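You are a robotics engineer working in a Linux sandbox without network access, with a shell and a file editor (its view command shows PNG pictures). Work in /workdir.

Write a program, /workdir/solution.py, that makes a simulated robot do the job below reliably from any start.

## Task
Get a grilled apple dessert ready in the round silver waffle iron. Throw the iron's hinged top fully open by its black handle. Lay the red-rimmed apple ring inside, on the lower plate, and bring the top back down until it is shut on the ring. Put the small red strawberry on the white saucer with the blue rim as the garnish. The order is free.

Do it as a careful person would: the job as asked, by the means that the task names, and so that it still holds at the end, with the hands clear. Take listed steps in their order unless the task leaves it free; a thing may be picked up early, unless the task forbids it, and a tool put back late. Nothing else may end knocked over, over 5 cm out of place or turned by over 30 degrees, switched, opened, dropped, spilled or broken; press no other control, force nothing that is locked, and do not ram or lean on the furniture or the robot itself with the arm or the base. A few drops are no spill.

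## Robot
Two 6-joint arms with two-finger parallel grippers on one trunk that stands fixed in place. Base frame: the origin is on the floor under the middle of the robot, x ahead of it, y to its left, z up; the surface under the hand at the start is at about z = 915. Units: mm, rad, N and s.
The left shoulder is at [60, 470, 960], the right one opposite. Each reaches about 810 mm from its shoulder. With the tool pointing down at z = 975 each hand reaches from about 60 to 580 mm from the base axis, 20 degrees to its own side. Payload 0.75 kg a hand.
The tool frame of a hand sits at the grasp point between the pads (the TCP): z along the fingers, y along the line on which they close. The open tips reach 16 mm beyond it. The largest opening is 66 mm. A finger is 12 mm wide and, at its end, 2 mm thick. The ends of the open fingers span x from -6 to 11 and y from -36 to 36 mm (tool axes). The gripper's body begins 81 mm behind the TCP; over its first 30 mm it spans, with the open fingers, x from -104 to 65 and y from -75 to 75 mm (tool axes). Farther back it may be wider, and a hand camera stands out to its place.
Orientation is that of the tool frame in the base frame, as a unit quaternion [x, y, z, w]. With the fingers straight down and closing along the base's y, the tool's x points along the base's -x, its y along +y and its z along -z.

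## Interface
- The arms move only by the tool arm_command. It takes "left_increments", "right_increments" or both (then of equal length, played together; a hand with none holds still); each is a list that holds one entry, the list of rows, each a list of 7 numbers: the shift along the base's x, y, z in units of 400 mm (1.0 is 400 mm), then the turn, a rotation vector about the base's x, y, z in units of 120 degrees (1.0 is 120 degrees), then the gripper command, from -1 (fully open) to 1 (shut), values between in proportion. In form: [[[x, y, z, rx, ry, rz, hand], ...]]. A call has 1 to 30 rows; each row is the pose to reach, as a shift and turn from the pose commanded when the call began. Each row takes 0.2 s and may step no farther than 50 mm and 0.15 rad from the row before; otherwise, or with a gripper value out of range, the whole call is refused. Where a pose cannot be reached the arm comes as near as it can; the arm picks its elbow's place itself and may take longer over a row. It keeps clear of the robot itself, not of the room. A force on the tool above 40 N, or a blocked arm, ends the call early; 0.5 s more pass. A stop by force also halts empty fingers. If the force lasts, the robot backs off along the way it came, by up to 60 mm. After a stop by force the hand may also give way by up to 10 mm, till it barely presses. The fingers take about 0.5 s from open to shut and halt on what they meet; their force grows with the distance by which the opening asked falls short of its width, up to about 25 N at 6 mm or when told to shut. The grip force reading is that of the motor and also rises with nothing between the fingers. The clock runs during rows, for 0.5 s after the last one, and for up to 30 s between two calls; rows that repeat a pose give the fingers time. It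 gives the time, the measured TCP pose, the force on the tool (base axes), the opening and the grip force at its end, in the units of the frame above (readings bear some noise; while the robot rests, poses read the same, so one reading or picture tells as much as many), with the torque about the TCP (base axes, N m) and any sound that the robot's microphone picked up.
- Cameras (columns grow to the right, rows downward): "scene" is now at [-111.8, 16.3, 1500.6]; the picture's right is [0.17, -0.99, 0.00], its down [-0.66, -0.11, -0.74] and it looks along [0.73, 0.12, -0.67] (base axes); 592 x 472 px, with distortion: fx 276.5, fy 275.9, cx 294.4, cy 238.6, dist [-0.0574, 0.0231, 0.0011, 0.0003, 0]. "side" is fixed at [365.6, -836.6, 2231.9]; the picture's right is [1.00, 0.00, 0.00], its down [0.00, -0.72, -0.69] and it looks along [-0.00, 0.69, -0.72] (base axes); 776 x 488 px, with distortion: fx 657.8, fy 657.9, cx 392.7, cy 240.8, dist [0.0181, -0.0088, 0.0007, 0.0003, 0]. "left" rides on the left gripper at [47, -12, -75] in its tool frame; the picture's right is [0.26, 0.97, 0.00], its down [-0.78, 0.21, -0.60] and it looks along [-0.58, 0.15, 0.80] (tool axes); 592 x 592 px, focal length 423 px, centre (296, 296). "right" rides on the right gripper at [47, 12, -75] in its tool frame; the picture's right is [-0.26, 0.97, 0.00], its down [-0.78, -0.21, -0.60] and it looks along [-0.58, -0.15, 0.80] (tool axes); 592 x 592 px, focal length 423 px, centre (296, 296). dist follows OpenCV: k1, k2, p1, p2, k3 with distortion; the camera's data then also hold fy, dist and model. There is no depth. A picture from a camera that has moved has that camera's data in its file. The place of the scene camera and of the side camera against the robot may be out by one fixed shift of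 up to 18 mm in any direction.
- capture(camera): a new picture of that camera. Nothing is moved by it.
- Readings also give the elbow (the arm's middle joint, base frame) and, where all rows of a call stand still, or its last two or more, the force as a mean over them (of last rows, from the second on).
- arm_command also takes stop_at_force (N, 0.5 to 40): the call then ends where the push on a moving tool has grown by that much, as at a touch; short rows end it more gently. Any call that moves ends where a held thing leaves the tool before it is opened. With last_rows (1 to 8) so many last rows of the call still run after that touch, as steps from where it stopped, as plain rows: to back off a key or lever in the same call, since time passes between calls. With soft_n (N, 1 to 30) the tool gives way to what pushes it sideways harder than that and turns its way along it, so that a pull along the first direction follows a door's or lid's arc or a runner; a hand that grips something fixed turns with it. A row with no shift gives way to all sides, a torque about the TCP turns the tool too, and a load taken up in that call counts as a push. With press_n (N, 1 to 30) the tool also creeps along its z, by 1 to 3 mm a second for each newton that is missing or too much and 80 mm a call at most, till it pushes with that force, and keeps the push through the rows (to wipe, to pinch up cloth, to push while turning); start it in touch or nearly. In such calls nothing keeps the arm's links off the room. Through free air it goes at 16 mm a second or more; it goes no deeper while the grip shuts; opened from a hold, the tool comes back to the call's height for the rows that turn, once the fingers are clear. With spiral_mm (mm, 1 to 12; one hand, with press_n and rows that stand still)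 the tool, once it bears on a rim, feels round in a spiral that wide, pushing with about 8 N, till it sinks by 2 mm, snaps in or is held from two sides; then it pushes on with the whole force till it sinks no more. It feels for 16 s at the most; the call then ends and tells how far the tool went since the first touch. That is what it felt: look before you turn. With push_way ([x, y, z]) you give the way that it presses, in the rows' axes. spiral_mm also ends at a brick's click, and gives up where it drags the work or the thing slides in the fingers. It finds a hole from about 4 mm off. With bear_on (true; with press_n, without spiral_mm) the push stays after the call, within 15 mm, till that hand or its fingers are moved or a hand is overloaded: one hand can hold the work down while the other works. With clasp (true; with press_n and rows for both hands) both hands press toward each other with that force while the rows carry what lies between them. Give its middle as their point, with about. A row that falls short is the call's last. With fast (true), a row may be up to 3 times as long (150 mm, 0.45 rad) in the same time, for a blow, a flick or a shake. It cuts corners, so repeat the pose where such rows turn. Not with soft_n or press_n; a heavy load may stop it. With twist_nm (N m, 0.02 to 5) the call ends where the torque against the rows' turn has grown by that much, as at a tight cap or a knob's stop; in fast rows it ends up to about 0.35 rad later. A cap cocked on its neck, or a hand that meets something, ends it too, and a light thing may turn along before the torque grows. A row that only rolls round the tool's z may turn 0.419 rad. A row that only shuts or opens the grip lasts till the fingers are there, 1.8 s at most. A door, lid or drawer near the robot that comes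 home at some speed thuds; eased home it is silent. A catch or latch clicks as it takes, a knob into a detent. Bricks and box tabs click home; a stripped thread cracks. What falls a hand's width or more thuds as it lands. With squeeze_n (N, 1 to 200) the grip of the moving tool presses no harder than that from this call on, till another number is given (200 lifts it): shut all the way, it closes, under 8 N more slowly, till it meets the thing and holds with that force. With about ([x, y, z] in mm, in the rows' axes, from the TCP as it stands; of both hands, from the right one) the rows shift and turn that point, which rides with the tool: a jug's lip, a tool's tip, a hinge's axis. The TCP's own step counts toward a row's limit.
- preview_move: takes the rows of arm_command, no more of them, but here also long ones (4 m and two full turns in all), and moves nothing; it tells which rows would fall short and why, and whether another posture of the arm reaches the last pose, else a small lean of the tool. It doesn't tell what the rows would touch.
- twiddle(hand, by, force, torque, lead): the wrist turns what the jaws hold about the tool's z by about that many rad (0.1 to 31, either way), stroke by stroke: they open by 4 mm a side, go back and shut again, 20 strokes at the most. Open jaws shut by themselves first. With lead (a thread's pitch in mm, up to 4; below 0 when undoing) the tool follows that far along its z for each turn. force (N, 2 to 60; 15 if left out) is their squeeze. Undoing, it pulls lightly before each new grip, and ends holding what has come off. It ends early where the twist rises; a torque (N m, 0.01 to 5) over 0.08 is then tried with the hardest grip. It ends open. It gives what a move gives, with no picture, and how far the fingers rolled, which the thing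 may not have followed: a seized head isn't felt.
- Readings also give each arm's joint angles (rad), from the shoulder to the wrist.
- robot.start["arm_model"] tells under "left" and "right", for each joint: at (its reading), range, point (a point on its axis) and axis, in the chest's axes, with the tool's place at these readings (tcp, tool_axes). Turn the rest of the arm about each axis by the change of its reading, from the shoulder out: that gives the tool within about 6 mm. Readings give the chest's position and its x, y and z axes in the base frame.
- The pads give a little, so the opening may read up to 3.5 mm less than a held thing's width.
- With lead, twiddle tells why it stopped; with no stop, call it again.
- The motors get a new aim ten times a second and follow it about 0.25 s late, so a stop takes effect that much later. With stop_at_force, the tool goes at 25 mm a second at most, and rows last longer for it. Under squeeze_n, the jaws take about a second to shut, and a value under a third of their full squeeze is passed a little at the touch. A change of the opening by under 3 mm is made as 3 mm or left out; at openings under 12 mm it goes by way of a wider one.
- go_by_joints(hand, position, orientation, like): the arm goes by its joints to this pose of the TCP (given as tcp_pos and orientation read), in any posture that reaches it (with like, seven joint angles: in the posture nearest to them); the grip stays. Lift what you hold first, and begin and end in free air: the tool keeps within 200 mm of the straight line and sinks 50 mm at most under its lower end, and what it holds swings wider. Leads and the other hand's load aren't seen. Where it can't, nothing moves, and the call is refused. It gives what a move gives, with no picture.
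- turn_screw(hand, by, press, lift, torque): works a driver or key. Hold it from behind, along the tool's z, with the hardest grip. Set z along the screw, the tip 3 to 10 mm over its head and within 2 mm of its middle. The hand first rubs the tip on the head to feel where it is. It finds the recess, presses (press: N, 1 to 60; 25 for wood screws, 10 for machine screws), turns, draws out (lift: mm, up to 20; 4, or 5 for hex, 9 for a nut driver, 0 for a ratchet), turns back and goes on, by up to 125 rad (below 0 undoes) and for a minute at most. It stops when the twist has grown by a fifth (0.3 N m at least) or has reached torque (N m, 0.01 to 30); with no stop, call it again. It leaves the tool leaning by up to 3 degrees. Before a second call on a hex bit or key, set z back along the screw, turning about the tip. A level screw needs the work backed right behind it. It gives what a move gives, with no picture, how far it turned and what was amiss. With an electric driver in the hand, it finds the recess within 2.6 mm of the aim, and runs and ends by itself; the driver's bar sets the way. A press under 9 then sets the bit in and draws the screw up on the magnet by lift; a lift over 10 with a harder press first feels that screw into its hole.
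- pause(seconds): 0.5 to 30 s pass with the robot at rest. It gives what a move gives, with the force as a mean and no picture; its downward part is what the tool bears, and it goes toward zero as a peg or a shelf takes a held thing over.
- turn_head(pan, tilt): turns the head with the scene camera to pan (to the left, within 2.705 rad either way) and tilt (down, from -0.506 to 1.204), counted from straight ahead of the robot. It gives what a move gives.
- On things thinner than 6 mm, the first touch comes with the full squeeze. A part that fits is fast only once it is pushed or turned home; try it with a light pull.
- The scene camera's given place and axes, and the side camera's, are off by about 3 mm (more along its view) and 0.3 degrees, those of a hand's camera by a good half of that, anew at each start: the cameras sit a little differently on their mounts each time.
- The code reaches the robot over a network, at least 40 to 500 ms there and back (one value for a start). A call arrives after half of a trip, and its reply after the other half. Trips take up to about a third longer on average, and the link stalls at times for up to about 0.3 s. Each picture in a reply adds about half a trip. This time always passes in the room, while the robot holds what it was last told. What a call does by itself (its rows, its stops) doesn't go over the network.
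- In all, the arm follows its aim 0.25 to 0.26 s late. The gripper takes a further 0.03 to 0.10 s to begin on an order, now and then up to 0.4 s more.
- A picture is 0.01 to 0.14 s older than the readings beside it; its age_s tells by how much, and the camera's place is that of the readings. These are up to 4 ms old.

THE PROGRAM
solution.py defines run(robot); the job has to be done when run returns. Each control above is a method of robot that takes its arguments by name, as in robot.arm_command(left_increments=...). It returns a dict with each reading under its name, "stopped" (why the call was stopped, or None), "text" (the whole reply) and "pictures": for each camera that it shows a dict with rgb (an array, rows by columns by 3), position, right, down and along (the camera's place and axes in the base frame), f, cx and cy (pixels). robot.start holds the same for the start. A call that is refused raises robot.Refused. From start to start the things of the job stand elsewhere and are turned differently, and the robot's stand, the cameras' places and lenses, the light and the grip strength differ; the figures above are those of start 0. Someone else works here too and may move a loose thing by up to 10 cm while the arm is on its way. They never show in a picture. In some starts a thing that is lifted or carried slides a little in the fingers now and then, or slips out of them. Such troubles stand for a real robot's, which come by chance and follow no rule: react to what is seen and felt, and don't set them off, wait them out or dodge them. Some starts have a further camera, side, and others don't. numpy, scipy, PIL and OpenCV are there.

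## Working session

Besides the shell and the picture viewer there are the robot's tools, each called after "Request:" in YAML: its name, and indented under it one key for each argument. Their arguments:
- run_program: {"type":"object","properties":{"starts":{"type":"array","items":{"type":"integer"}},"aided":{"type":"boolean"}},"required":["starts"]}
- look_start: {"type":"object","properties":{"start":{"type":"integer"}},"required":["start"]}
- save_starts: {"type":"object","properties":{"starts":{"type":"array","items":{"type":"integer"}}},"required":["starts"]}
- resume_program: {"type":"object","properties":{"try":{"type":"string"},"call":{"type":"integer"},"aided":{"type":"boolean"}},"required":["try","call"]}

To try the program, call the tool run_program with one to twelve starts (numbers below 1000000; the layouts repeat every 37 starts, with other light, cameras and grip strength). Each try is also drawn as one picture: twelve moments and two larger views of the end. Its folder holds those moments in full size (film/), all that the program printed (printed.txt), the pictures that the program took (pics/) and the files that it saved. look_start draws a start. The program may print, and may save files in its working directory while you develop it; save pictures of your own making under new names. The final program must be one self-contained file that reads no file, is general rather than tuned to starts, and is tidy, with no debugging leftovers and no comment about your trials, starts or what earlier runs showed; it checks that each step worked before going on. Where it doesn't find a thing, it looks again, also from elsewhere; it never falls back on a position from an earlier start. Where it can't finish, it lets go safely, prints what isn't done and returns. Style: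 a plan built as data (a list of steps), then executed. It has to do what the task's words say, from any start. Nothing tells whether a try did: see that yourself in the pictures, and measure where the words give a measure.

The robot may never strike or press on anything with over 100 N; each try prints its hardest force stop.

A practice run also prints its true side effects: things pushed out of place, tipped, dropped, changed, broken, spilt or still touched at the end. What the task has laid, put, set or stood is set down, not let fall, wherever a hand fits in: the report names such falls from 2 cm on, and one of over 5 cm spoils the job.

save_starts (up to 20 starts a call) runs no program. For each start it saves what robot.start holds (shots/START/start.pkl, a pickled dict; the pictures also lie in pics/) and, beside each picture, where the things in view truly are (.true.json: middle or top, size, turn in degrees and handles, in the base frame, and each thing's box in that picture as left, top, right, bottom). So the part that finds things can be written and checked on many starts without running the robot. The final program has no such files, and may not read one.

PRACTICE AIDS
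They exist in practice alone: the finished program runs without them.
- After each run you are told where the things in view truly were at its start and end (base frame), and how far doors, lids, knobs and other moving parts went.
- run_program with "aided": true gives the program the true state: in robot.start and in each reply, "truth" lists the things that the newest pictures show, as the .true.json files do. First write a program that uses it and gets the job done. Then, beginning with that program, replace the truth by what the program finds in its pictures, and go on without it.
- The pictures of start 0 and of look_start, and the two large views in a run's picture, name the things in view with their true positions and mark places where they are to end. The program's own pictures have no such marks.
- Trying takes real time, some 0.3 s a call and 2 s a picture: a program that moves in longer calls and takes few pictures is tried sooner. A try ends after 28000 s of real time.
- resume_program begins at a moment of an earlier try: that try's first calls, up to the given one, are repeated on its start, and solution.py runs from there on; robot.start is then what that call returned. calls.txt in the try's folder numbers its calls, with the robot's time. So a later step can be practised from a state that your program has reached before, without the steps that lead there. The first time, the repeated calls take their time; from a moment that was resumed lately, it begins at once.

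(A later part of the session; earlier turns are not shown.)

View /workdir/runs/028_start300034/film.png

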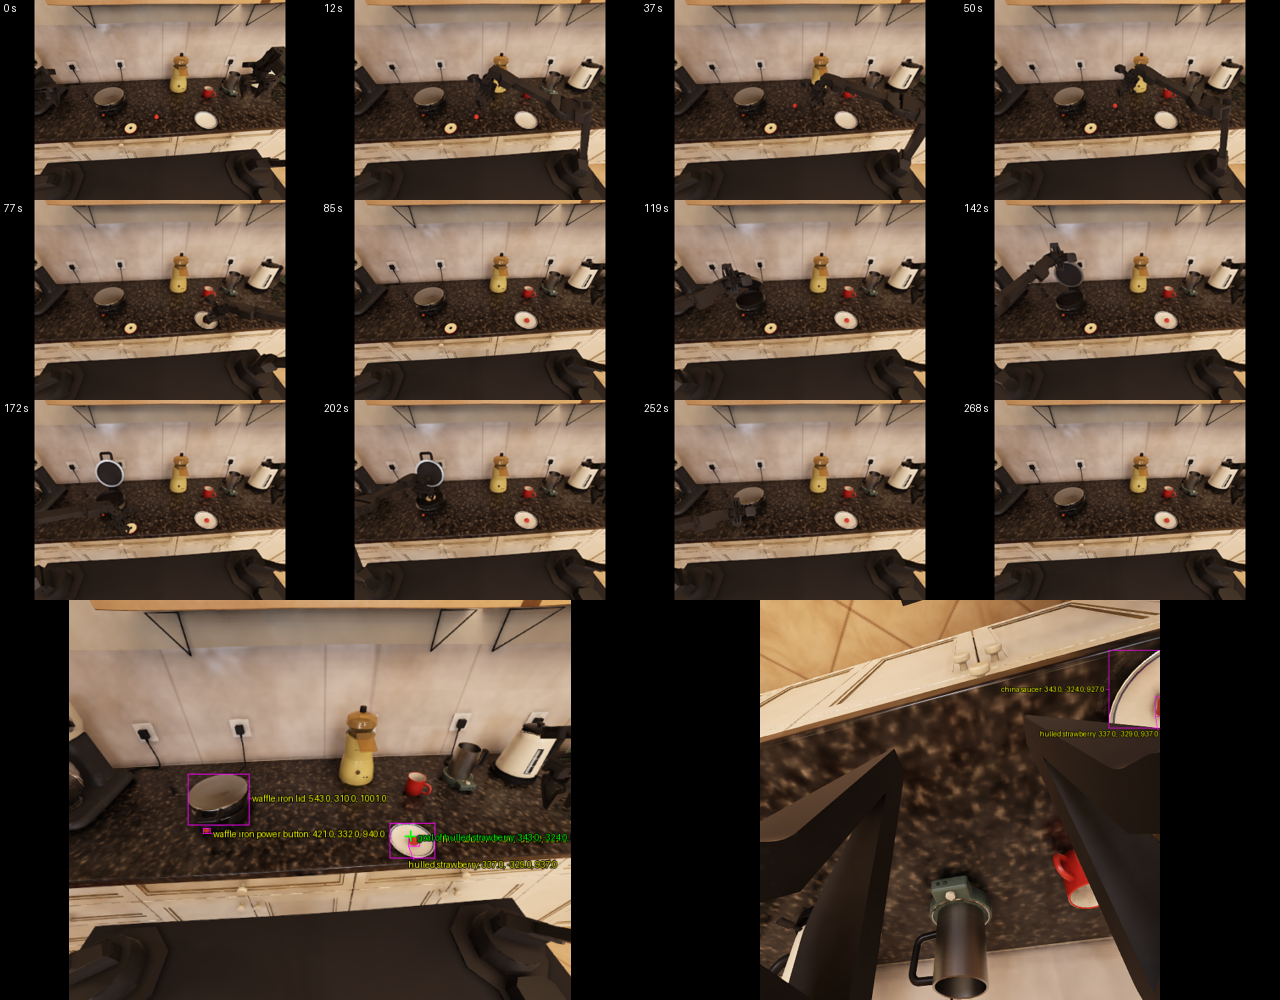

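Request:
run_program:
  starts: [37011,74012,111013,148014,185015,222016,259017,296018,333019,370020,407021,444022]

```text
start 37011: the program ran to its end; ended at 263 s after 120 calls; force stops 0; side effects: none; picture: runs/029_start37011/film.png
truly, at the start (base frame, mm): waffle iron lid middle [543.0, 310.0, 1001.0], turned to -0.0 degrees (shut 0.0, open 100.0); apple ring middle [349.0, 128.0, 919.0], turned -133.0 degrees; hulled strawberry middle [367.0, -130.0, 930.0], turned -26.0 degrees; china saucer middle [469.0, -273.0, 927.0], turned -151.0 degrees; waffle iron power button middle [421.0, 332.0, 940.0], slid to -0.0 (shut 0.0, open 3.0); corn cup middle [587.0, -441.0, 953.0], turned -140.0 degrees; waffle iron middle [553.0, 310.0, 957.0], turned -90.0 degrees; frother start button middle [606.0, -660.0, 946.0], slid to -0.0 (shut 0.0, open 3.0); spice drawer middle [490.0, -525.0, 777.0], slid to 0.0 (shut 0.0, open 384.0)
truly, at the end (base frame, mm): waffle iron lid middle [543.0, 310.0, 1001.0], turned to -0.0 degrees (shut 0.0, open 100.0); apple ring middle [556.0, 311.0, 970.0], turned -108.0 degrees; hulled strawberry middle [470.0, -273.0, 939.0], turned -52.0 degrees; china saucer middle [469.0, -273.0, 927.0], turned -151.0 degrees; waffle iron power button middle [421.0, 332.0, 940.0], slid to -0.0 (shut 0.0, open 3.0)
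truly, parts that move: waffle iron lid turns from 0 (shut) to 100 (open) degrees: -0 at the start, -0 to 100 on the way, -0 at the end; waffle iron power button slides from 0 (shut) to 3 (open) mm: -0 at the start, -0 to -0 on the way, -0 at the end; frother start button slides from 0 (shut) to 3 (open) mm: -0 at the start, -0 to -0 on the way, -0 at the end; spice drawer slides from 0 (shut) to 384 (open) mm: 0 at the start, 0 to 0 on the way, 0 at the end; popper power button slides from 0 (shut) to 3 (open) mm: -0 at the start, -0 to -0 on the way, -0 at the end; popper hood turns from 0 (shut) to 110 (open) degrees: -0 at the start, -0 to -0 on the way, -0 at the end; candle drawer slides from 0 (shut) to 384 (open) mm: 0 at the start, 0 to 0 on the way, 0 at the end
The dessert is ready.

start 74012: the program ran to its end; ended at 295 s after 137 calls; force stops 0; side effects: none; picture: runs/029_start74012/film.png
truly, at the start (base frame, mm): waffle iron lid middle [543.0, 310.0, 1001.0], turned to -0.0 degrees (shut 0.0, open 100.0); apple ring middle [482.0, 20.0, 919.0], turned 78.0 degrees; hulled strawberry middle [355.0, -74.0, 930.0], turned -156.0 degrees; china saucer middle [396.0, -303.0, 927.0], turned -134.0 degrees; waffle iron power button middle [421.0, 332.0, 940.0], slid to -0.0 (shut 0.0, open 3.0); corn cup middle [587.0, -441.0, 953.0], turned -140.0 degrees; waffle iron middle [553.0, 310.0, 957.0], turned -90.0 degrees; frother start button middle [606.0, -660.0, 946.0], slid to -0.0 (shut 0.0, open 3.0); spice drawer middle [490.0, -525.0, 777.0], slid to 0.0 (shut 0.0, open 384.0)
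truly, at the end (base frame, mm): waffle iron lid middle [543.0, 310.0, 1001.0], turned to -0.0 degrees (shut 0.0, open 100.0); apple ring middle [556.0, 311.0, 970.0], turned 105.0 degrees; hulled strawberry middle [400.0, -301.0, 939.0], turned 178.0 degrees; china saucer middle [396.0, -303.0, 927.0], turned -134.0 degrees; waffle iron power button middle [421.0, 332.0, 940.0], slid to -0.0 (shut 0.0, open 3.0)
truly, parts that move: waffle iron lid turns from 0 (shut) to 100 (open) degrees: -0 at the start, -0 to 100 on the way, -0 at the end; waffle iron power button slides from 0 (shut) to 3 (open) mm: -0 at the start, -0 to -0 on the way, -0 at the end; frother start button slides from 0 (shut) to 3 (open) mm: -0 at the start, -0 to -0 on the way, -0 at the end; spice drawer slides from 0 (shut) to 384 (open) mm: 0 at the start, 0 to 0 on the way, 0 at the end; popper power button slides from 0 (shut) to 3 (open) mm: -0 at the start, -0 to -0 on the way, -0 at the end; popper hood turns from 0 (shut) to 110 (open) degrees: -0 at the start, -0 to -0 on the way, -0 at the end; candle drawer slides from 0 (shut) to 384 (open) mm: 0 at the start, 0 to 0 on the way, 0 at the end
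The dessert is ready.

start 111013: the program ran to its end; ended at 237 s after 129 calls; force stops 0; side effects: none; picture: runs/029_start111013/film.png
truly, at the start (base frame, mm): waffle iron lid middle [543.0, 310.0, 1001.0], turned to -0.0 degrees (shut 0.0, open 100.0); apple ring middle [308.0, -35.0, 919.0], turned -77.0 degrees; hulled strawberry middle [424.0, -24.0, 930.0], turned -64.0 degrees; china saucer middle [425.0, -287.0, 927.0], turned 8.0 degrees; waffle iron power button middle [421.0, 332.0, 940.0], slid to -0.0 (shut 0.0, open 3.0); corn cup middle [587.0, -441.0, 953.0], turned -140.0 degrees; waffle iron middle [553.0, 310.0, 957.0], turned -90.0 degrees; frother start button middle [606.0, -660.0, 946.0], slid to -0.0 (shut 0.0, open 3.0); spice drawer middle [490.0, -525.0, 777.0], slid to 0.0 (shut 0.0, open 384.0)
truly, at the end (base frame, mm): waffle iron lid middle [543.0, 310.0, 1001.0], turned to -0.0 degrees (shut 0.0, open 100.0); apple ring middle [557.0, 309.0, 970.0], turned -37.0 degrees; hulled strawberry middle [428.0, -286.0, 939.0], turned -89.0 degrees; china saucer middle [425.0, -287.0, 927.0], turned 8.0 degrees; waffle iron power button middle [421.0, 333.0, 940.0], slid to -0.0 (shut 0.0, open 3.0)
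truly, parts that move: waffle iron lid turns from 0 (shut) to 100 (open) degrees: -0 at the start, -0 to 100 on the way, -0 at the end; waffle iron power button slides from 0 (shut) to 3 (open) mm: -0 at the start, -0 to -0 on the way, -0 at the end; frother start button slides from 0 (shut) to 3 (open) mm: -0 at the start, -0 to -0 on the way, -0 at the end; spice drawer slides from 0 (shut) to 384 (open) mm: 0 at the start, 0 to 0 on the way, 0 at the end; popper power button slides from 0 (shut) to 3 (open) mm: -0 at the start, -0 to -0 on the way, -0 at the end; popper hood turns from 0 (shut) to 110 (open) degrees: -0 at the start, -0 to -0 on the way, -0 at the end; candle drawer slides from 0 (shut) to 384 (open) mm: 0 at the start, 0 to 0 on the way, 0 at the end
The dessert is ready.

start 148014: the program ran to its end; ended at 247 s after 114 calls; force stops 0; side effects: none; picture: runs/029_start148014/film.png
truly, at the start (base frame, mm): waffle iron lid middle [543.0, 310.0, 1001.0], turned to -0.0 degrees (shut 0.0, open 100.0); apple ring middle [364.0, 11.0, 919.0], turned 118.0 degrees; hulled strawberry middle [488.0, -29.0, 930.0], turned -147.0 degrees; china saucer middle [362.0, -186.0, 927.0], turned -66.0 degrees; waffle iron power button middle [421.0, 332.0, 940.0], slid to -0.0 (shut 0.0, open 3.0); corn cup middle [587.0, -441.0, 953.0], turned -140.0 degrees; waffle iron middle [553.0, 310.0, 957.0], turned -90.0 degrees; frother start button middle [606.0, -660.0, 946.0], slid to -0.0 (shut 0.0, open 3.0); spice drawer middle [490.0, -525.0, 777.0], slid to 0.0 (shut 0.0, open 384.0)
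truly, at the end (base frame, mm): waffle iron lid middle [543.0, 310.0, 1001.0], turned to -0.0 degrees (shut 0.0, open 100.0); apple ring middle [557.0, 311.0, 970.0], turned 145.0 degrees; hulled strawberry middle [362.0, -186.0, 939.0], turned -149.0 degrees; china saucer middle [362.0, -186.0, 927.0], turned -66.0 degrees; waffle iron power button middle [421.0, 333.0, 940.0], slid to -0.0 (shut 0.0, open 3.0)
truly, parts that move: waffle iron lid turns from 0 (shut) to 100 (open) degrees: -0 at the start, -0 to 100 on the way, -0 at the end; waffle iron power button slides from 0 (shut) to 3 (open) mm: -0 at the start, -0 to -0 on the way, -0 at the end; frother start button slides from 0 (shut) to 3 (open) mm: -0 at the start, -0 to -0 on the way, -0 at the end; spice drawer slides from 0 (shut) to 384 (open) mm: 0 at the start, 0 to 0 on the way, 0 at the end; popper power button slides from 0 (shut) to 3 (open) mm: -0 at the start, -0 to -0 on the way, -0 at the end; popper hood turns from 0 (shut) to 110 (open) degrees: -0 at the start, -0 to -0 on the way, -0 at the end; candle drawer slides from 0 (shut) to 384 (open) mm: 0 at the start, 0 to 0 on the way, 0 at the end
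The dessert is ready.

start 185015: the program ran to its end; ended at 265 s after 121 calls; force stops 0; side effects: none; picture: runs/029_start185015/film.png
truly, at the start (base frame, mm): waffle iron lid middle [543.0, 210.0, 1001.0], turned to -0.0 degrees (shut 0.0, open 100.0); apple ring middle [308.0, -96.0, 919.0], turned -61.0 degrees; hulled strawberry middle [392.0, -152.0, 930.0], turned -3.0 degrees; china saucer middle [461.0, -359.0, 927.0], turned -39.0 degrees; waffle iron power button middle [421.0, 232.0, 940.0], slid to -0.0 (shut 0.0, open 3.0); corn cup middle [587.0, -541.0, 953.0], turned -140.0 degrees; waffle iron middle [553.0, 210.0, 957.0], turned -90.0 degrees; popper power button middle [654.0, -308.0, 984.0], slid to -0.0 (shut 0.0, open 3.0); stand mixer beater middle [570.0, 800.0, 1046.0], turned to 0.0 degrees (shut 0.0, open 180.0); mixer bowl middle [570.0, 782.0, 1031.0], turned -90.0 degrees
truly, at the end (base frame, mm): waffle iron lid middle [542.0, 210.0, 1001.0], turned to -0.0 degrees (shut 0.0, open 100.0); apple ring middle [554.0, 212.0, 970.0], turned -16.0 degrees; hulled strawberry middle [467.0, -358.0, 939.0], turned -31.0 degrees; china saucer middle [461.0, -359.0, 927.0], turned -39.0 degrees; waffle iron power button middle [421.0, 234.0, 940.0], slid to -0.0 (shut 0.0, open 3.0); corn cup middle [587.0, -541.0, 953.0], turned -140.0 degrees
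truly, parts that move: waffle iron lid turns from 0 (shut) to 100 (open) degrees: -0 at the start, -0 to 100 on the way, -0 at the end; waffle iron power button slides from 0 (shut) to 3 (open) mm: -0 at the start, -0 to -0 on the way, -0 at the end; popper power button slides from 0 (shut) to 3 (open) mm: -0 at the start, -0 to -0 on the way, -0 at the end; stand mixer beater turns from 0 (shut) to 180 (open) degrees: 0 at the start, 0 to 0 on the way, 0 at the end; popper hood turns from 0 (shut) to 110 (open) degrees: -0 at the start, -0 to -0 on the way, -0 at the end; candle drawer slides from 0 (shut) to 384 (open) mm: 0 at the start, 0 to 0 on the way, 0 at the end; spice drawer slides from 0 (shut) to 384 (open) mm: 0 at the start, 0 to 0 on the way, 0 at the end; frother start button slides from 0 (shut) to 3 (open) mm: -0 at the start, -0 to -0 on the way, -0 at the end
The dessert is ready.

start 222016: the program ran to its end; ended at 219 s after 103 calls; force stops 0; side effects: none; picture: runs/029_start222016/film.png
truly, at the start (base frame, mm): waffle iron lid middle [543.0, 360.0, 1001.0], turned to -0.0 degrees (shut 0.0, open 100.0); apple ring middle [313.0, 222.0, 919.0], turned -101.0 degrees; hulled strawberry middle [306.0, 50.0, 930.0], turned -36.0 degrees; china saucer middle [404.0, -297.0, 927.0], turned 10.0 degrees; waffle iron power button middle [421.0, 382.0, 940.0], slid to -0.0 (shut 0.0, open 3.0); waffle iron middle [553.0, 360.0, 957.0], turned -90.0 degrees; corn cup middle [587.0, -391.0, 953.0], turned -140.0 degrees; frother start button middle [606.0, -610.0, 946.0], slid to -0.0 (shut 0.0, open 3.0); spice drawer middle [490.0, -475.0, 777.0], slid to 0.0 (shut 0.0, open 384.0); frother jug middle [680.0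, -635.0, 1005.0], turned -90.0 degrees
truly, at the end (base frame, mm): waffle iron lid middle [543.0, 360.0, 1001.0], turned to -0.0 degrees (shut 0.0, open 100.0); apple ring middle [556.0, 360.0, 970.0], turned -61.0 degrees; hulled strawberry middle [410.0, -299.0, 939.0], turned -74.0 degrees; china saucer middle [404.0, -297.0, 927.0], turned 10.0 degrees; waffle iron power button middle [421.0, 382.0, 940.0], slid to -0.0 (shut 0.0, open 3.0); waffle iron middle [553.0, 360.0, 957.0], turned -90.0 degrees; frother start button middle [606.0, -610.0, 946.0], slid to -0.0 (shut 0.0, open 3.0)
truly, parts that move: waffle iron lid turns from 0 (shut) to 100 (open) degrees: -0 at the start, -0 to 100 on the way, -0 at the end; waffle iron power button slides from 0 (shut) to 3 (open) mm: -0 at the start, -0 to -0 on the way, -0 at the end; frother start button slides from 0 (shut) to 3 (open) mm: -0 at the start, -0 to -0 on the way, -0 at the end; spice drawer slides from 0 (shut) to 384 (open) mm: 0 at the start, 0 to 0 on the way, 0 at the end; popper power button slides from 0 (shut) to 3 (open) mm: -0 at the start, -0 to -0 on the way, -0 at the end; candle drawer slides from 0 (shut) to 384 (open) mm: 0 at the start, 0 to 0 on the way, 0 at the end; popper hood turns from 0 (shut) to 110 (open) degrees: -0 at the start, -0 to -0 on the way, -0 at the end
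The dessert is ready.

start 259017: the program ran to its end; ended at 252 s after 110 calls; force stops 0; side effects: none; picture: runs/029_start259017/film.png
truly, at the start (base frame, mm): waffle iron lid middle [543.0, 410.0, 1001.0], turned to -0.0 degrees (shut 0.0, open 100.0); apple ring middle [366.0, 190.0, 919.0], turned -145.0 degrees; hulled strawberry middle [447.0, 42.0, 930.0], turned -176.0 degrees; china saucer middle [385.0, -170.0, 927.0], turned 134.0 degrees; waffle iron power button middle [421.0, 432.0, 940.0], slid to -0.0 (shut 0.0, open 3.0); waffle iron middle [553.0, 410.0, 957.0], turned -90.0 degrees; frother start button middle [606.0, -560.0, 946.0], slid to -0.0 (shut 0.0, open 3.0); corn cup middle [587.0, -341.0, 953.0], turned -140.0 degrees; spice drawer middle [490.0, -425.0, 777.0], slid to 0.0 (shut 0.0, open 384.0); frother jug middle [680.0, -585.0, 1005.0], turned -90.0 degrees; milk frother middle [666.0, -560.0, 929.0], turned -90.0 degrees; candle drawer middle [490.0, 325.0, 777.0], slid to 0.0 (shut 0.0, open 384.0)
truly, at the end (base frame, mm): waffle iron lid middle [543.0, 410.0, 1001.0], turned to -0.0 degrees (shut 0.0, open 100.0); apple ring middle [557.0, 410.0, 970.0], turned -97.0 degrees; hulled strawberry middle [384.0, -169.0, 939.0], turned 174.0 degrees; china saucer middle [385.0, -170.0, 927.0], turned 134.0 degrees; waffle iron power button middle [421.0, 432.0, 940.0], slid to -0.0 (shut 0.0, open 3.0); waffle iron middle [553.0, 410.0, 957.0], turned -90.0 degrees; frother start button middle [606.0, -560.0, 946.0], slid to -0.0 (shut 0.0, open 3.0)
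truly, parts that move: waffle iron lid turns from 0 (shut) to 100 (open) degrees: -0 at the start, -0 to 100 on the way, -0 at the end; waffle iron power button slides from 0 (shut) to 3 (open) mm: -0 at the start, -0 to -0 on the way, -0 at the end; frother start button slides from 0 (shut) to 3 (open) mm: -0 at the start, -0 to -0 on the way, -0 at the end; spice drawer slides from 0 (shut) to 384 (open) mm: 0 at the start, 0 to 0 on the way, 0 at the end; candle drawer slides from 0 (shut) to 384 (open) mm: 0 at the start, 0 to 0 on the way, 0 at the end; popper power button slides from 0 (shut) to 3 (open) mm: -0 at the start, -0 to -0 on the way, -0 at the end; popper hood turns from 0 (shut) to 110 (open) degrees: -0 at the start, -0 to -0 on the way, -0 at the end
The dessert is ready.

start 296018: the program ran to its end; ended at 259 s after 136 calls; force stops 0; side effects: none; picture: runs/029_start296018/film.png
truly, at the start (base frame, mm): waffle iron lid middle [593.0, 360.0, 1001.0], turned to -0.0 degrees (shut 0.0, open 100.0); apple ring middle [410.0, 175.0, 919.0], turned 121.0 degrees; hulled strawberry middle [382.0, -28.0, 930.0], turned -48.0 degrees; china saucer middle [527.0, -152.0, 927.0], turned -64.0 degrees; waffle iron power button middle [471.0, 382.0, 940.0], slid to -0.0 (shut 0.0, open 3.0); waffle iron middle [603.0, 360.0, 957.0], turned -90.0 degrees; corn cup middle [637.0, -391.0, 953.0], turned -140.0 degrees; frother start button middle [656.0, -610.0, 946.0], slid to -0.0 (shut 0.0, open 3.0)
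truly, at the end (base frame, mm): waffle iron lid middle [593.0, 360.0, 1001.0], turned to -0.0 degrees (shut 0.0, open 100.0); apple ring middle [600.0, 368.0, 970.0], turned 116.0 degrees; hulled strawberry middle [526.0, -153.0, 939.0], turned -68.0 degrees; china saucer middle [527.0, -152.0, 927.0], turned -64.0 degrees; waffle iron power button middle [471.0, 382.0, 940.0], slid to -0.0 (shut 0.0, open 3.0)
truly, parts that move: waffle iron lid turns from 0 (shut) to 100 (open) degrees: -0 at the start, -0 to 100 on the way, -0 at the end; waffle iron power button slides from 0 (shut) to 3 (open) mm: -0 at the start, -0 to -0 on the way, -0 at the end; frother start button slides from 0 (shut) to 3 (open) mm: -0 at the start, -0 to -0 on the way, -0 at the end; popper power button slides from 0 (shut) to 3 (open) mm: -0 at the start, -0 to -0 on the way, -0 at the end; candle drawer slides from 0 (shut) to 384 (open) mm: 0 at the start, 0 to 0 on the way, 0 at the end; popper hood turns from 0 (shut) to 110 (open) degrees: -0 at the start, -0 to -0 on the way, -0 at the end; spice drawer slides from 0 (shut) to 384 (open) mm: 0 at the start, 0 to 0 on the way, 0 at the end
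The dessert is ready.

start 333019: the program ran to its end; ended at 245 s after 121 calls; force stops 0; side effects: none; picture: runs/029_start333019/film.png
truly, at the start (base frame, mm): waffle iron lid middle [543.0, 260.0, 1001.0], turned to -0.0 degrees (shut 0.0, open 100.0); apple ring middle [453.0, -134.0, 919.0], turned 92.0 degrees; hulled strawberry middle [387.0, -48.0, 930.0], turned -152.0 degrees; china saucer middle [363.0, -311.0, 927.0], turned 55.0 degrees; waffle iron power button middle [421.0, 282.0, 940.0], slid to -0.0 (shut 0.0, open 3.0); corn cup middle [587.0, -491.0, 953.0], turned -140.0 degrees; waffle iron middle [553.0, 260.0, 957.0], turned -90.0 degrees; spice drawer middle [490.0, -575.0, 777.0], slid to 0.0 (shut 0.0, open 384.0); frother start button middle [606.0, -710.0, 946.0], slid to -0.0 (shut 0.0, open 3.0); popper power button middle [654.0, -258.0, 984.0], slid to -0.0 (shut 0.0, open 3.0)
truly, at the end (base frame, mm): waffle iron lid middle [542.0, 259.0, 1001.0], turned to -0.0 degrees (shut 0.0, open 100.0); apple ring middle [553.0, 258.0, 970.0], turned 133.0 degrees; hulled strawberry middle [367.0, -309.0, 939.0], turned -177.0 degrees; china saucer middle [363.0, -311.0, 927.0], turned 55.0 degrees; waffle iron power button middle [420.0, 282.0, 940.0], slid to -0.0 (shut 0.0, open 3.0); corn cup middle [587.0, -491.0, 953.0], turned -140.0 degrees
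truly, parts that move: waffle iron lid turns from 0 (shut) to 100 (open) degrees: -0 at the start, -0 to 100 on the way, -0 at the end; waffle iron power button slides from 0 (shut) to 3 (open) mm: -0 at the start, -0 to -0 on the way, -0 at the end; spice drawer slides from 0 (shut) to 384 (open) mm: 0 at the start, 0 to 0 on the way, 0 at the end; frother start button slides from 0 (shut) to 3 (open) mm: -0 at the start, -0 to -0 on the way, -0 at the end; popper power button slides from 0 (shut) to 3 (open) mm: -0 at the start, -0 to -0 on the way, -0 at the end; candle drawer slides from 0 (shut) to 384 (open) mm: 0 at the start, 0 to 0 on the way, 0 at the end; popper hood turns from 0 (shut) to 110 (open) degrees: -0 at the start, -0 to -0 on the way, -0 at the end
The dessert is ready.

start 370020: the program ran to its end; ended at 252 s after 117 calls; force stops 0; side effects: none; picture: runs/029_start370020/film.png
truly, at the start (base frame, mm): waffle iron lid middle [543.0, 410.0, 1001.0], turned to -0.0 degrees (shut 0.0, open 100.0); apple ring middle [320.0, 187.0, 919.0], turned 21.0 degrees; hulled strawberry middle [460.0, 64.0, 930.0], turned 72.0 degrees; china saucer middle [436.0, -74.0, 927.0], turned -60.0 degrees; waffle iron power button middle [421.0, 432.0, 940.0], slid to -0.0 (shut 0.0, open 3.0); waffle iron middle [553.0, 410.0, 957.0], turned -90.0 degrees; frother start button middle [606.0, -560.0, 946.0], slid to -0.0 (shut 0.0, open 3.0); corn cup middle [587.0, -341.0, 953.0], turned -140.0 degrees; spice drawer middle [490.0, -425.0, 777.0], slid to 0.0 (shut 0.0, open 384.0); frother jug middle [680.0, -585.0, 1005.0], turned -90.0 degrees; milk frother middle [666.0, -560.0, 929.0], turned -90.0 degrees; candle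 drawer middle [490.0, 325.0, 777.0], slid to 0.0 (shut 0.0, open 384.0)
truly, at the end (base frame, mm): waffle iron lid middle [543.0, 410.0, 1001.0], turned to -0.0 degrees (shut 0.0, open 100.0); apple ring middle [554.0, 412.0, 970.0], turned 47.0 degrees; hulled strawberry middle [434.0, -73.0, 939.0], turned 62.0 degrees; china saucer middle [436.0, -74.0, 927.0], turned -60.0 degrees; waffle iron power button middle [421.0, 432.0, 940.0], slid to -0.0 (shut 0.0, open 3.0); waffle iron middle [553.0, 410.0, 957.0], turned -90.0 degrees
truly, parts that move: waffle iron lid turns from 0 (shut) to 100 (open) degrees: -0 at the start, -0 to 100 on the way, -0 at the end; waffle iron power button slides from 0 (shut) to 3 (open) mm: -0 at the start, -0 to -0 on the way, -0 at the end; frother start button slides from 0 (shut) to 3 (open) mm: -0 at the start, -0 to -0 on the way, -0 at the end; spice drawer slides from 0 (shut) to 384 (open) mm: 0 at the start, 0 to 0 on the way, 0 at the end; candle drawer slides from 0 (shut) to 384 (open) mm: 0 at the start, 0 to 0 on the way, 0 at the end; popper power button slides from 0 (shut) to 3 (open) mm: -0 at the start, -0 to -0 on the way, -0 at the end; popper hood turns from 0 (shut) to 110 (open) degrees: -0 at the start, -0 to -0 on the way, -0 at the end
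The dessert is ready.

start 407021: the program ran to its end; ended at 222 s after 112 calls; force stops 0; side effects: none; picture: runs/029_start407021/film.png
truly, at the start (base frame, mm): waffle iron lid middle [593.0, 460.0, 1001.0], turned to -0.0 degrees (shut 0.0, open 100.0); apple ring middle [376.0, 194.0, 919.0], turned 173.0 degrees; hulled strawberry middle [389.0, 57.0, 930.0], turned 69.0 degrees; china saucer middle [537.0, -83.0, 927.0], turned -107.0 degrees; waffle iron power button middle [471.0, 482.0, 940.0], slid to -0.0 (shut 0.0, open 3.0); waffle iron middle [603.0, 460.0, 957.0], turned -90.0 degrees; frother start button middle [656.0, -510.0, 946.0], slid to -0.0 (shut 0.0, open 3.0); corn cup middle [637.0, -291.0, 953.0], turned -140.0 degrees
truly, at the end (base frame, mm): waffle iron lid middle [590.0, 460.0, 1001.0], turned to -0.0 degrees (shut 0.0, open 100.0); apple ring middle [602.0, 460.0, 970.0], turned -158.0 degrees; hulled strawberry middle [537.0, -85.0, 939.0], turned 50.0 degrees; china saucer middle [537.0, -83.0, 927.0], turned -107.0 degrees; waffle iron power button middle [469.0, 484.0, 940.0], slid to -0.0 (shut 0.0, open 3.0)
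truly, parts that move: waffle iron lid turns from 0 (shut) to 100 (open) degrees: -0 at the start, -0 to 100 on the way, -0 at the end; waffle iron power button slides from 0 (shut) to 3 (open) mm: -0 at the start, -0 to -0 on the way, -0 at the end; frother start button slides from 0 (shut) to 3 (open) mm: -0 at the start, -0 to -0 on the way, -0 at the end; popper power button slides from 0 (shut) to 3 (open) mm: -0 at the start, -0 to -0 on the way, -0 at the end; popper hood turns from 0 (shut) to 110 (open) degrees: -0 at the start, -0 to -0 on the way, -0 at the end; candle drawer slides from 0 (shut) to 384 (open) mm: 0 at the start, 0 to 0 on the way, 0 at the end; spice drawer slides from 0 (shut) to 384 (open) mm: 0 at the start, 0 to 0 on the way, 0 at the end
The dessert is ready.

start 444022: the program ran to its end; ended at 219 s after 109 calls; force stops 0; side effects: none; picture: runs/029_start444022/film.png
truly, at the start (base frame, mm): waffle iron lid middle [543.0, 210.0, 1001.0], turned to -0.0 degrees (shut 0.0, open 100.0); apple ring middle [411.0, 49.0, 919.0], turned -10.0 degrees; hulled strawberry middle [337.0, -156.0, 930.0], turned -136.0 degrees; china saucer middle [409.0, -367.0, 927.0], turned 48.0 degrees; waffle iron power button middle [421.0, 232.0, 940.0], slid to -0.0 (shut 0.0, open 3.0); corn cup middle [587.0, -541.0, 953.0], turned -140.0 degrees; waffle iron middle [553.0, 210.0, 957.0], turned -90.0 degrees; popper power button middle [654.0, -308.0, 984.0], slid to -0.0 (shut 0.0, open 3.0); stand mixer beater middle [570.0, 800.0, 1046.0], turned to 0.0 degrees (shut 0.0, open 180.0); mixer bowl middle [570.0, 782.0, 1031.0], turned -90.0 degrees
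truly, at the end (base frame, mm): waffle iron lid middle [543.0, 210.0, 1001.0], turned to -0.0 degrees (shut 0.0, open 100.0); apple ring middle [553.0, 213.0, 970.0], turned 23.0 degrees; hulled strawberry middle [416.0, -368.0, 939.0], turned -168.0 degrees; china saucer middle [409.0, -367.0, 927.0], turned 48.0 degrees; waffle iron power button middle [421.0, 232.0, 940.0], slid to -0.0 (shut 0.0, open 3.0); corn cup middle [587.0, -541.0, 953.0], turned -140.0 degrees
truly, parts that move: waffle iron lid turns from 0 (shut) to 100 (open) degrees: -0 at the start, -0 to 100 on the way, -0 at the end; waffle iron power button slides from 0 (shut) to 3 (open) mm: -0 at the start, -0 to -0 on the way, -0 at the end; popper power button slides from 0 (shut) to 3 (open) mm: -0 at the start, -0 to -0 on the way, -0 at the end; stand mixer beater turns from 0 (shut) to 180 (open) degrees: 0 at the start, 0 to 0 on the way, 0 at the end; popper hood turns from 0 (shut) to 110 (open) degrees: -0 at the start, -0 to -0 on the way, -0 at the end; candle drawer slides from 0 (shut) to 384 (open) mm: 0 at the start, 0 to 0 on the way, 0 at the end; spice drawer slides from 0 (shut) to 384 (open) mm: 0 at the start, 0 to 0 on the way, 0 at the end
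The dessert is ready.
```

```bash
cd /workdir; for d in runs/027_* runs/028_* runs/029_*; do echo "== $d: $(cat $d/printed.txt | tr '\n' '|')"; done; cd dev; python3 rep.py 029 2>&1 | head -60
```

```text
== runs/027_start135: The dessert is ready.|
== runs/027_start136: The dessert is ready.|
== runs/027_start137: The dessert is ready.|
== runs/027_start138: The dessert is ready.|
== runs/027_start139: The dessert is ready.|
== runs/027_start140: The dessert is ready.|
== runs/027_start141: To lay the ring on the plate: the apple ring isn't in the fingers|While getting clear: the apple ring isn't in the fingers|The dessert is ready.|
== runs/027_start142: The dessert is ready.|
== runs/027_start143: The dessert is ready.|
== runs/027_start144: The dessert is ready.|
== runs/027_start145: The dessert is ready.|
== runs/027_start146: The dessert is ready.|
== runs/028_start100047: The dessert is ready.|
== runs/028_start150044: The dessert is ready.|
== runs/028_start200022: The dessert is ready.|
== runs/028_start250019: The dessert is ready.|
== runs/028_start300034: To put the strawberry on the saucer: the right arm was stopped: stopped in row 7 (right hand): the held thing left the tool; the commanded pose is now the measured one|While getting clear: the strawberry isn't in the fingers|The dessert is ready.|
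== runs/028_start400009: The dessert is ready.|
== runs/028_start500021: The dessert is ready.|
== runs/028_start50032: The dessert is ready.|
== runs/028_start600033: The dessert is ready.|
== runs/028_start700008: The dessert is ready.|
== runs/028_start800020: The dessert is ready.|
== runs/028_start900032: The dessert is ready.|
== runs/029_start111013: The dessert is ready.|
== runs/029_start148014: The dessert is ready.|
== runs/029_start185015: The dessert is ready.|
== runs/029_start222016: The dessert is ready.|
== runs/029_start259017: The dessert is ready.|
== runs/029_start296018: The dessert is ready.|
== runs/029_start333019: The dessert is ready.|
== runs/029_start370020: The dessert is ready.|
== runs/029_start37011: The dessert is ready.|
== runs/029_start407021: The dessert is ready.|
== runs/029_start444022: The dessert is ready.|
== runs/029_start74012: The dessert is ready.|
```

```bash
cd /workdir; sed -n 1,420p solution.py
```

```text
"""Grilled apple dessert: strawberry on the saucer, apple ring shut into the waffle iron.

The arms' readings are some degrees and millimetres out, so every hand picture is matched against
the counter's grain in the scene picture, and a filter learns the arms' errors from that. All
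places below are in the frame that this gives. Lengths are in mm, named angles in degrees.
"""
import copy
from collections import namedtuple

import cv2
import numpy as np
from scipy.spatial.transform import Rotation

COUNTER = 915.0
UP = np.array([0.0, 0.0, 1.0])

# The gripper, in tool axes; the y of a finger's points is counted from its pad.
FULLY_OPEN = 66.0
TIP = 16.0
TIP_HALF_WIDTH = 5.7
PAD_MIDDLE = np.array([2.7, 0.0, 0.0])
FINGER_EDGES = np.array([[11.5, 11.5, -2], [8.4, 0.35, 16], [-3.0, 0.3, 16], [-8.5, 1.0, -16]])
FINGER_HULL = np.array([[8.4, 0, 16], [-3, 0, 16], [12, 12, -2], [13, 60, -22], [14, 1, -45],
                        [-14, 1, -45], [-24, 60, -45]])

# The arm: farther than REACH from the shoulder, the wrist's friction reads as a collision.
WRIST_TO_TCP = 200.0
REACH = 562.0


class Setback(Exception):
    """An attempt went wrong; the step may be tried again."""


# ---------------------------------------------------------------------------------------- geometry

def turn(axis, degrees):
    return Rotation.from_euler(axis, degrees, degrees=True).as_matrix()


def matrix(rotation_vector):
    return Rotation.from_rotvec(rotation_vector).as_matrix()


def vector(rotation):
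    return Rotation.from_matrix(rotation).as_rotvec()


def attitude(heading, tilt):
    """Fingers down, tilted forward along the heading, closing across it."""
    return turn("z", heading) @ turn("y", -tilt) @ np.diag([-1.0, 1.0, -1.0])


def apart(a, b):
    """Distance in plan."""
    return float(np.hypot(a[0] - b[0], a[1] - b[1]))


def lattice(*axes):
    return np.stack(np.meshgrid(*axes, indexing="ij"), -1).reshape(-1, len(axes))


def eased(count):
    """Shares of a way, one for each row, that start and end gently."""
    return 0.5 - 0.5 * np.cos(np.pi * np.arange(1, count + 1) / count)


def summit(score, guess, spans, steps, rounds=3):
    """The parameters that score best, by grid searches that narrow in; and their score."""
    guess, spans, steps = (np.array(a, float) for a in (guess, spans, steps))
    for _ in range(rounds):
        counts = np.round(spans / steps).astype(int)
        tried = guess + lattice(*[np.arange(-n, n + 1) * s for n, s in zip(counts, steps)])
        scores = np.concatenate([score(part) for part in np.array_split(tried, 1 + len(tried) // 2000)])
        guess = tried[scores.argmax()]
        spans, steps = np.minimum(spans, steps * 4 / 3), steps / 3
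    return guess, scores.max()


class Chain:
    """Kinematics of one arm."""

    JOINTS = [0, 1, 3, 4, 5, 6]

    def __init__(self, start, side):
        model, chest = start["arm_model"][side], np.array(start["chest position"])
        self.rest, self.ranges, points, axes = (
            np.array(model[key], float)[self.JOINTS] for key in ("at", "range", "point", "axis"))
        self.points = points + chest
        self.axes = axes / np.linalg.norm(axes, axis=1, keepdims=True)
        self.tcp = np.array(model["tcp"]) + chest
        self.tool = Rotation.from_matrix(np.array(model["tool_axes"]).T).as_matrix()
        self.shoulder = self.points[1]

    def forward(self, joints):
        """The tool's position and axes, and the Jacobian."""
        rotation, shift, axes, points = np.eye(3), np.zeros(3), [], []
        for own, axis, point in zip(matrix(self.axes * (joints - self.rest)[:, None]), self.axes, self.points):
            axes.append(rotation @ axis)
            points.append(rotation @ point + shift)
            shift = shift + rotation @ (point - own @ point)
            rotation = rotation @ own
        position = rotation @ self.tcp + shift
        jacobian = np.vstack([np.cross(axes, position - np.array(points)).T, np.transpose(axes)])
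        return position, rotation @ self.tool, jacobian

    def inverse(self, position, axes, joints):
        """The joint angles for a pose, in the posture of the given ones."""
        weights = np.array([1, 1, 1, 200, 200, 200.0])
        for _ in range(60):
            at, at_axes, jacobian = self.forward(joints)
            miss = weights * np.r_[position - at, vector(axes @ at_axes.T)]
            if np.linalg.norm(miss) < 0.01:
                break
            jacobian = jacobian * weights[:, None]
            step = np.linalg.solve(jacobian.T @ jacobian + 4 * np.eye(6), jacobian.T @ miss)
            joints = np.clip(joints + step * min(1, 0.4 / abs(step).max()), *self.ranges.T)
        if np.linalg.norm(miss) > 2:
            raise Setback("a pose is out of the arm's reach")
        return joints


# ---------------------------------------------------------------------------------------- pictures

class View:
    """A picture with the place of its camera."""

    def __init__(self, picture):
        self.rgb = picture["rgb"].astype(np.float32)
        self.position = np.array(picture["position"], float)
        self.axes = Rotation.from_matrix(
            np.transpose([picture[key] for key in ("right", "down", "along")])).as_matrix()
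        self.lens = np.array([[picture["f"], 0, picture["cx"]],
                              [0, picture.get("fy", picture["f"]), picture["cy"]], [0, 0, 1.0]])
        self.distortion = np.array(picture.get("dist", np.zeros(5)), float)
        self.shade = cv2.GaussianBlur(np.log(self.rgb.mean(2) + 10), (0, 0), 0.7)
        self.clear = np.ones(self.shade.shape, bool)

    def placed(self, position, axes):
        view = copy.copy(self)
        view.position, view.axes = position, axes
        return view

    def project(self, points):
        """Pixels of points; far outside the picture for those beside or behind the camera."""
        seen = (np.asarray(points, float) - self.position) @ self.axes
        depth = np.maximum(seen[..., 2], 1e-3)
        x, y = seen[..., 0] / depth, seen[..., 1] / depth
        if self.distortion.any():
            k1, k2, p1, p2, k3 = self.distortion
            r2 = np.minimum(x * x + y * y, 3.0)
            gain = 1 + r2 * (k1 + r2 * (k2 + r2 * k3))
            x, y = (x * gain + 2 * p1 * x * y + p2 * (r2 + 2 * x * x),
                    y * gain + 2 * p2 * x * y + p1 * (r2 + 2 * y * y))
        return np.clip(np.stack([x, y], -1) * self.lens.diagonal()[:2] + self.lens[:2, 2], -2e4, 2e4)

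    def rays(self, pixels):
        flat = cv2.undistortPoints(np.asarray(pixels, float).reshape(-1, 1, 2), self.lens, self.distortion)
        return np.c_[flat.reshape(-1, 2), np.ones(len(flat))] @ self.axes.T

    def on_level(self, pixels, z):
        """Where the pixels' rays meet the level z; far away for those that don't."""
        rays = self.rays(pixels)
        return self.position + rays * ((z - self.position[2]) / np.minimum(rays[:, 2], -1e-3))[:, None]

    def sample(self, image, points):
        """An image's values at points (rows x columns x 3), and which of them are in sight."""
        pixels = self.project(points).astype(np.float32)
        seen = cv2.remap(self.clear.astype(np.float32), pixels, None, cv2.INTER_LINEAR) > 0.99
        return cv2.remap(image, pixels, None, cv2.INTER_LINEAR), seen

    def contrast(self, bright, dark):
        """For pairs of points across an edge: from -1 to 1, how much brighter the first ones are."""
        (a, seen_a), (b, seen_b) = self.sample(self.shade, bright), self.sample(self.shade, dark)
        return (a - b) / (abs(a - b) + 0.25) * (seen_a & seen_b)


def both_fingers(points, opening):
    return [(points + [0, opening / 2, 0]) * [1, side, 1] for side in (1, -1)]


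def mount_shift(view, opening):
    """How far a hand camera (placed in tool axes) sits from its given place, by the fingers' edges."""
    detail = view.shade - cv2.GaussianBlur(view.shade, (0, 0), 2.5)
    across, down = cv2.Sobel(detail, -1, 1, 0), cv2.Sobel(detail, -1, 0, 1)

    def score(shifts):
        total = 0
        for corners in both_fingers(FINGER_EDGES, opening):
            for first, second, count in zip(corners, corners[1:], (48, 16, 48)):
                edge = np.linspace(first, second, count + 2)[1:-1]
                pixels = view.project(edge - (shifts @ view.axes.T)[:, None]).astype(np.float32)
                along = np.diff(view.project([first, second]), axis=0)[0]
                slope = (across * along[1] - down * along[0]) / np.linalg.norm(along)
                steep = cv2.remap(slope.astype(np.float32), pixels, None, cv2.INTER_LINEAR)
                total = total + np.sqrt(abs(steep.reshape(len(shifts), -1, 4).mean(2))).sum(1)
        return total * np.exp(-0.002 * (shifts ** 2).sum(1))

    return view.axes @ summit(score, np.zeros(3), [5, 5, 5], [0.33, 0.33, 0.5], rounds=2)[0]


class Survey:
    """Learns the errors of the scene camera and of both arms from the counter's grain.

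    The state holds the scene camera's turn and shift and, for each arm, its joints' offsets, its
    base's shift and a small further shift and turn of the tool that changes from place to place.
    """

    CELL = 1.5
    ARM = {"left": slice(6, 21), "right": slice(21, 36)}
    DRIFT = np.r_[np.full(3, 1.0), np.full(3, np.radians(0.17))]
    SPREAD = np.r_[np.full(3, np.radians(0.3)), np.full(3, 9.0),
                   np.tile(np.r_[np.radians([1.5, 0.8, 0.8, 3.5, 2.2, 3.5]), np.full(3, 4.0), DRIFT], 2)]

    def __init__(self):
        self.state = np.zeros(36)
        self.covariance = np.diag(self.SPREAD ** 2)
        self.reference = None
        self.matched_at = {}

    def errors(self, side):
        return self.state[self.ARM[side]]

    def corrected(self, scene, state=None):
        state = self.state if state is None else state
        return scene.placed(scene.position + state[3:6], matrix(state[:3]) @ scene.axes)

    def grain(self, view, cells):
        """The counter's grain at the cells, evened out in contrast, and where it is in sight."""
        blur = 0.3 * self.CELL * view.lens[0, 0] / (view.position[2] - COUNTER)
        shade, seen = view.sample(cv2.GaussianBlur(view.shade, (0, 0), blur), cells)
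        bright = cv2.dilate(cv2.GaussianBlur(view.rgb.max(2), (0, 0), 2), np.ones((5, 5), np.uint8))
        seen &= view.sample(bright, cells)[0] < 140
        seen &= np.linalg.norm(cells - view.position, axis=-1) < 3.3 * (view.position[2] - COUNTER)
        weight = seen.astype(np.float32)

        def smooth(image, mm):
            sigma = mm / self.CELL
            return cv2.GaussianBlur(image * weight, (0, 0), sigma) / (cv2.GaussianBlur(weight, (0, 0), sigma) + 1e-4)

        band = smooth(shade, 1.8) - smooth(shade, 8)
        return band / np.sqrt(smooth(band * band, 16) + 1e-4) * weight, seen

    def matches(self, view, patch, search):
        """Pixels of the hand picture and of the scene picture that show the same spots."""
        scene = self.corrected(self.reference)
        corner = np.r_[view.position[:2] + 180 * view.axes[:2, 2] - 270, COUNTER]
        steps = np.arange(0, 540, self.CELL)
        cells = corner + lattice(steps, steps, [0]).reshape(len(steps), len(steps), 3)
        (near, seen), (far, _) = self.grain(view, cells), self.grain(scene, cells)
        half, slack = int(patch / self.CELL), int(search / self.CELL) + 1
        pairs = []
        for i, j in lattice(*[np.arange(half, len(steps) - half, int(0.6 * half))] * 2):
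            box = np.s_[i - half:i + half + 1, j - half:j + half + 1]
            if seen[box].mean() < 0.7:
                continue
            top, left = max(0, i - half - slack), max(0, j - half - slack)
            window, power = far[top:i + half + slack + 1, left:j + half + slack + 1], (near[box] ** 2).sum()
            energy = cv2.matchTemplate(window ** 2, seen[box].astype(np.float32), cv2.TM_CCORR)
            fit = cv2.matchTemplate(window, near[box], cv2.TM_CCORR) / np.sqrt(power * np.maximum(energy, power / 2))
            a, b = np.unravel_index(fit.argmax(), fit.shape)
            if fit[a, b] > 0.5 and 0 < a < fit.shape[0] - 1 and 0 < b < fit.shape[1] - 1:
                cuts = fit[a - 1:a + 2, b], fit[a, b - 1:b + 2]
                finer = [0.5 * (u - w) / (u - 2 * v + w - 1e-9) for u, v, w in cuts]
                pairs.append([[i, j, 0], [top + half + a + finer[0], left + half + b + finer[1], 0]])
        if len(pairs) < 8:
            return None
        pairs = corner + self.CELL * np.array(pairs)
        _, agree = cv2.estimateAffine2D(*(pairs[:, k, :2].astype(np.float32) for k in (0, 1)),
                                        ransacReprojThreshold=1.5 + search / 12)
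        pairs = pairs[agree.ravel() > 0]
        return (view.project(pairs[:, 0]), scene.project(pairs[:, 1])) if len(pairs) >= 8 else None

    def fit(self, side, place, pixels, prior):
        """Moves the state so that matched pixels meet on the counter; gives its covariance and the gaps."""
        def gaps(state):
            near = place(state[self.ARM[side]]).on_level(pixels[0], COUNTER)
            return (near - self.corrected(self.reference, state).on_level(pixels[1], COUNTER))[:, :2]

        known, noise = np.linalg.inv(self.covariance), max(0.5, 0.1 * np.sqrt(len(pixels[0])))
        for tolerance in (100, 3, 1, 1):
            gap = gaps(self.state)
            slopes = np.stack([(gaps(self.state + nudge) - gap).ravel() / nudge.sum()
                               for nudge in np.diag(1e-3 * self.SPREAD)], 1)
            weights = np.repeat(1 / (1 + (gap ** 2).sum(1) / tolerance ** 2), 2) / noise ** 2
            information = known + slopes.T @ (weights[:, None] * slopes)
            self.state = self.state - np.linalg.solve(
                information, slopes.T @ (weights * gap.ravel()) + known @ (self.state - prior))
        return np.linalg.inv(information), np.linalg.norm(gaps(self.state), axis=1)

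    def learn(self, side, place):
        """Takes in a hand picture; place(errors) gives its view for the arm's errors."""
        if side in self.matched_at and self.update(side, place, [(30, 14), (25, 4)], 12):
            return True
        return self.update(side, place, [(35, 65), (30, 12), (25, 4)], 30)

    def update(self, side, place, stages, least_matches):
        """Matches and fits in stages (patch size, search range); keeps the result if it is sound."""
        where = place(self.errors(side)).position
        kept = np.exp(-np.linalg.norm(where - self.matched_at.get(side, where)) / 200)
        drift = np.arange(36)[self.ARM[side]][9:]
        fade = np.ones(36)
        fade[drift] = kept
        before = self.state, self.covariance
        prior = self.state * fade
        self.covariance = self.covariance * np.outer(fade, fade)
        self.covariance[drift, drift] += (1.05 - kept ** 2) * self.DRIFT ** 2
        self.state = prior
        for patch, search in stages:
            pixels = self.matches(place(self.errors(side)), patch, search)
            if pixels is None:
                break
            covariance, gaps = self.fit(side, place, pixels, prior)
        if pixels is None or len(gaps) < least_matches or np.median(gaps) > 0.9:
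            self.state, self.covariance = before
            return False
        self.covariance, self.matched_at[side] = covariance, where
        return True


# -------------------------------------------------------------------------------------------- arms

class Hand:
    """One arm, steered by the true pose of the point between its pads."""

    def __init__(self, robot, side, survey):
        self.robot, self.side, self.survey = robot, side, survey
        self.chain = Chain(robot.start, side)
        self.take(robot.start)
        self.aim = self.chain.forward(self.joints)[:2]
        self.opening = FULLY_OPEN
        self.lag_errors = np.zeros((2, 6))
        self.planned = None
        self.aim_is_sure = True
        view = View(robot.start["pictures"][side])
        position, axes = self.aim
        self.given_mount = axes.T @ (view.position - position), axes.T @ view.axes
        self.mount = self.given_mount[0] + mount_shift(view.placed(*self.given_mount), self.width)

    def take(self, reply):
        """Notes a reply's readings; the position is read more finely than the joints."""
        joints = np.array(reply[self.side + "_joint angles"])[Chain.JOINTS]
        position, _, jacobian = self.chain.forward(joints)
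        levers, miss = jacobian[:3], reply[self.side + "_tcp_pos"] - position
        self.joints = joints + levers.T @ np.linalg.solve(levers @ levers.T + 1e4 * np.eye(3), miss)
        self.width = reply[self.side + "_width"]

    def tool_pose(self, joints, errors):
        position, axes, _ = self.chain.forward(joints + errors[:6])
        return position + errors[6:9] + errors[9:12], matrix(errors[12:]) @ axes

    @property
    def pose(self):
        position, axes = self.tool_pose(self.joints, self.survey.errors(self.side))
        return position + axes @ PAD_MIDDLE, axes

    def joints_for(self, position, axes, near):
        errors = self.survey.errors(self.side)
        tcp = position - axes @ PAD_MIDDLE - errors[6:9] - errors[9:12]
        return self.chain.inverse(tcp, matrix(-errors[12:]) @ axes, near + errors[:6]) - errors[:6]

    def heading(self, point):
        offset = point - self.chain.shoulder
        return np.degrees(np.arctan2(offset[1], offset[0]))

    def wrist(self, position, axes):
        """From the shoulder to the wrist, for a pose."""
        return position - WRIST_TO_TCP * axes[..., 2] - self.chain.shoulder - self.survey.errors(self.side)[6:9]

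    def reaches(self, position, axes):
        return np.linalg.norm(self.wrist(position, axes)) <= REACH

    def within_reach(self, position, axes):
        """The position, drawn in toward the shoulder where the arm would be stretched."""
        wrist = self.wrist(position, axes)
        excess = 1 - np.sqrt(REACH ** 2 - wrist[2] ** 2) / np.hypot(*wrist[:2])
        return position - max(0, excess) * wrist * [1, 1, 0]

    def lag_band(self, joints):
        """How far each joint's order has to lead it for it to move down, and up: sag and friction."""
        levers = -self.chain.forward(joints)[2][2] / 500
        sag = np.array([0, -8 + 20.7 * levers[1], 10, 0, -7 + 11 * levers[4], 0]) / 1000
        friction = np.array([3.3, 7 + 12 * abs(levers[1]), 10.5, 2.3, 5.5, 3.8]) / 1000
        return np.array([-sag - friction, -sag + friction]) + self.lag_errors

    def send(self, aims, **options):
        """Plays commanded poses, with steps put in between where two are too far apart."""
        dense = []
        for (start, start_axes), (end, end_axes) in zip([self.aim] + aims, aims):
            spin = vector(end_axes @ start_axes.T)
            count = int(max(np.linalg.norm(end - start) / 48, np.linalg.norm(spin) / 0.14)) + 1
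            dense += [(start + (end - start) * k / count, matrix(spin * k / count) @ start_axes)
                      for k in range(1, count + 1)]
        for first in range(0, len(dense), 30):
            part = dense[first:first + 30]
            rows = [[*((position - self.aim[0]) / 400).tolist(),
                     *(vector(axes @ self.aim[1].T) / np.radians(120)).tolist(),
                     1 - 2 * self.opening / FULLY_OPEN] for position, axes in part]
            reply = self.robot.arm_command(**{self.side + "_increments": [rows]}, **options)
            self.take(reply)
            self.aim = part[-1]
            if reply["stopped"]:
                self.aim = self.chain.forward(self.joints + self.lag_band(self.joints).mean(0))[:2]
                self.planned, self.aim_is_sure = None, False
                raise Setback(f"the {self.side} arm was stopped: {reply['stopped']}")

    def follow(self, poses, loaded=False):
        """Goes through poses, leading each joint by its lag. Under load, a lag is left to stand."""
        joints = self.planned if loaded and self.planned is not None else self.joints
        low, high = self.lag_band(joints)
        lead = np.clip((self.chain.inverse(*self.aim, joints) - joints - low) / (high - low), 0, 1)
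        mark, driven, aims = joints, np.zeros(6, bool), []
        for pose in poses:
            joints = self.joints_for(*pose, joints)
            moved = abs(joints - mark) > 0.0007
            lead, mark, driven = np.where(moved, joints > mark, lead), np.where(moved, joints, mark), driven | moved
            low, high = self.lag_band(joints)
            aims.append(self.chain.forward(joints + low + lead * (high - low))[:2])
        self.send(aims)
        self.planned = joints if loaded else None
```

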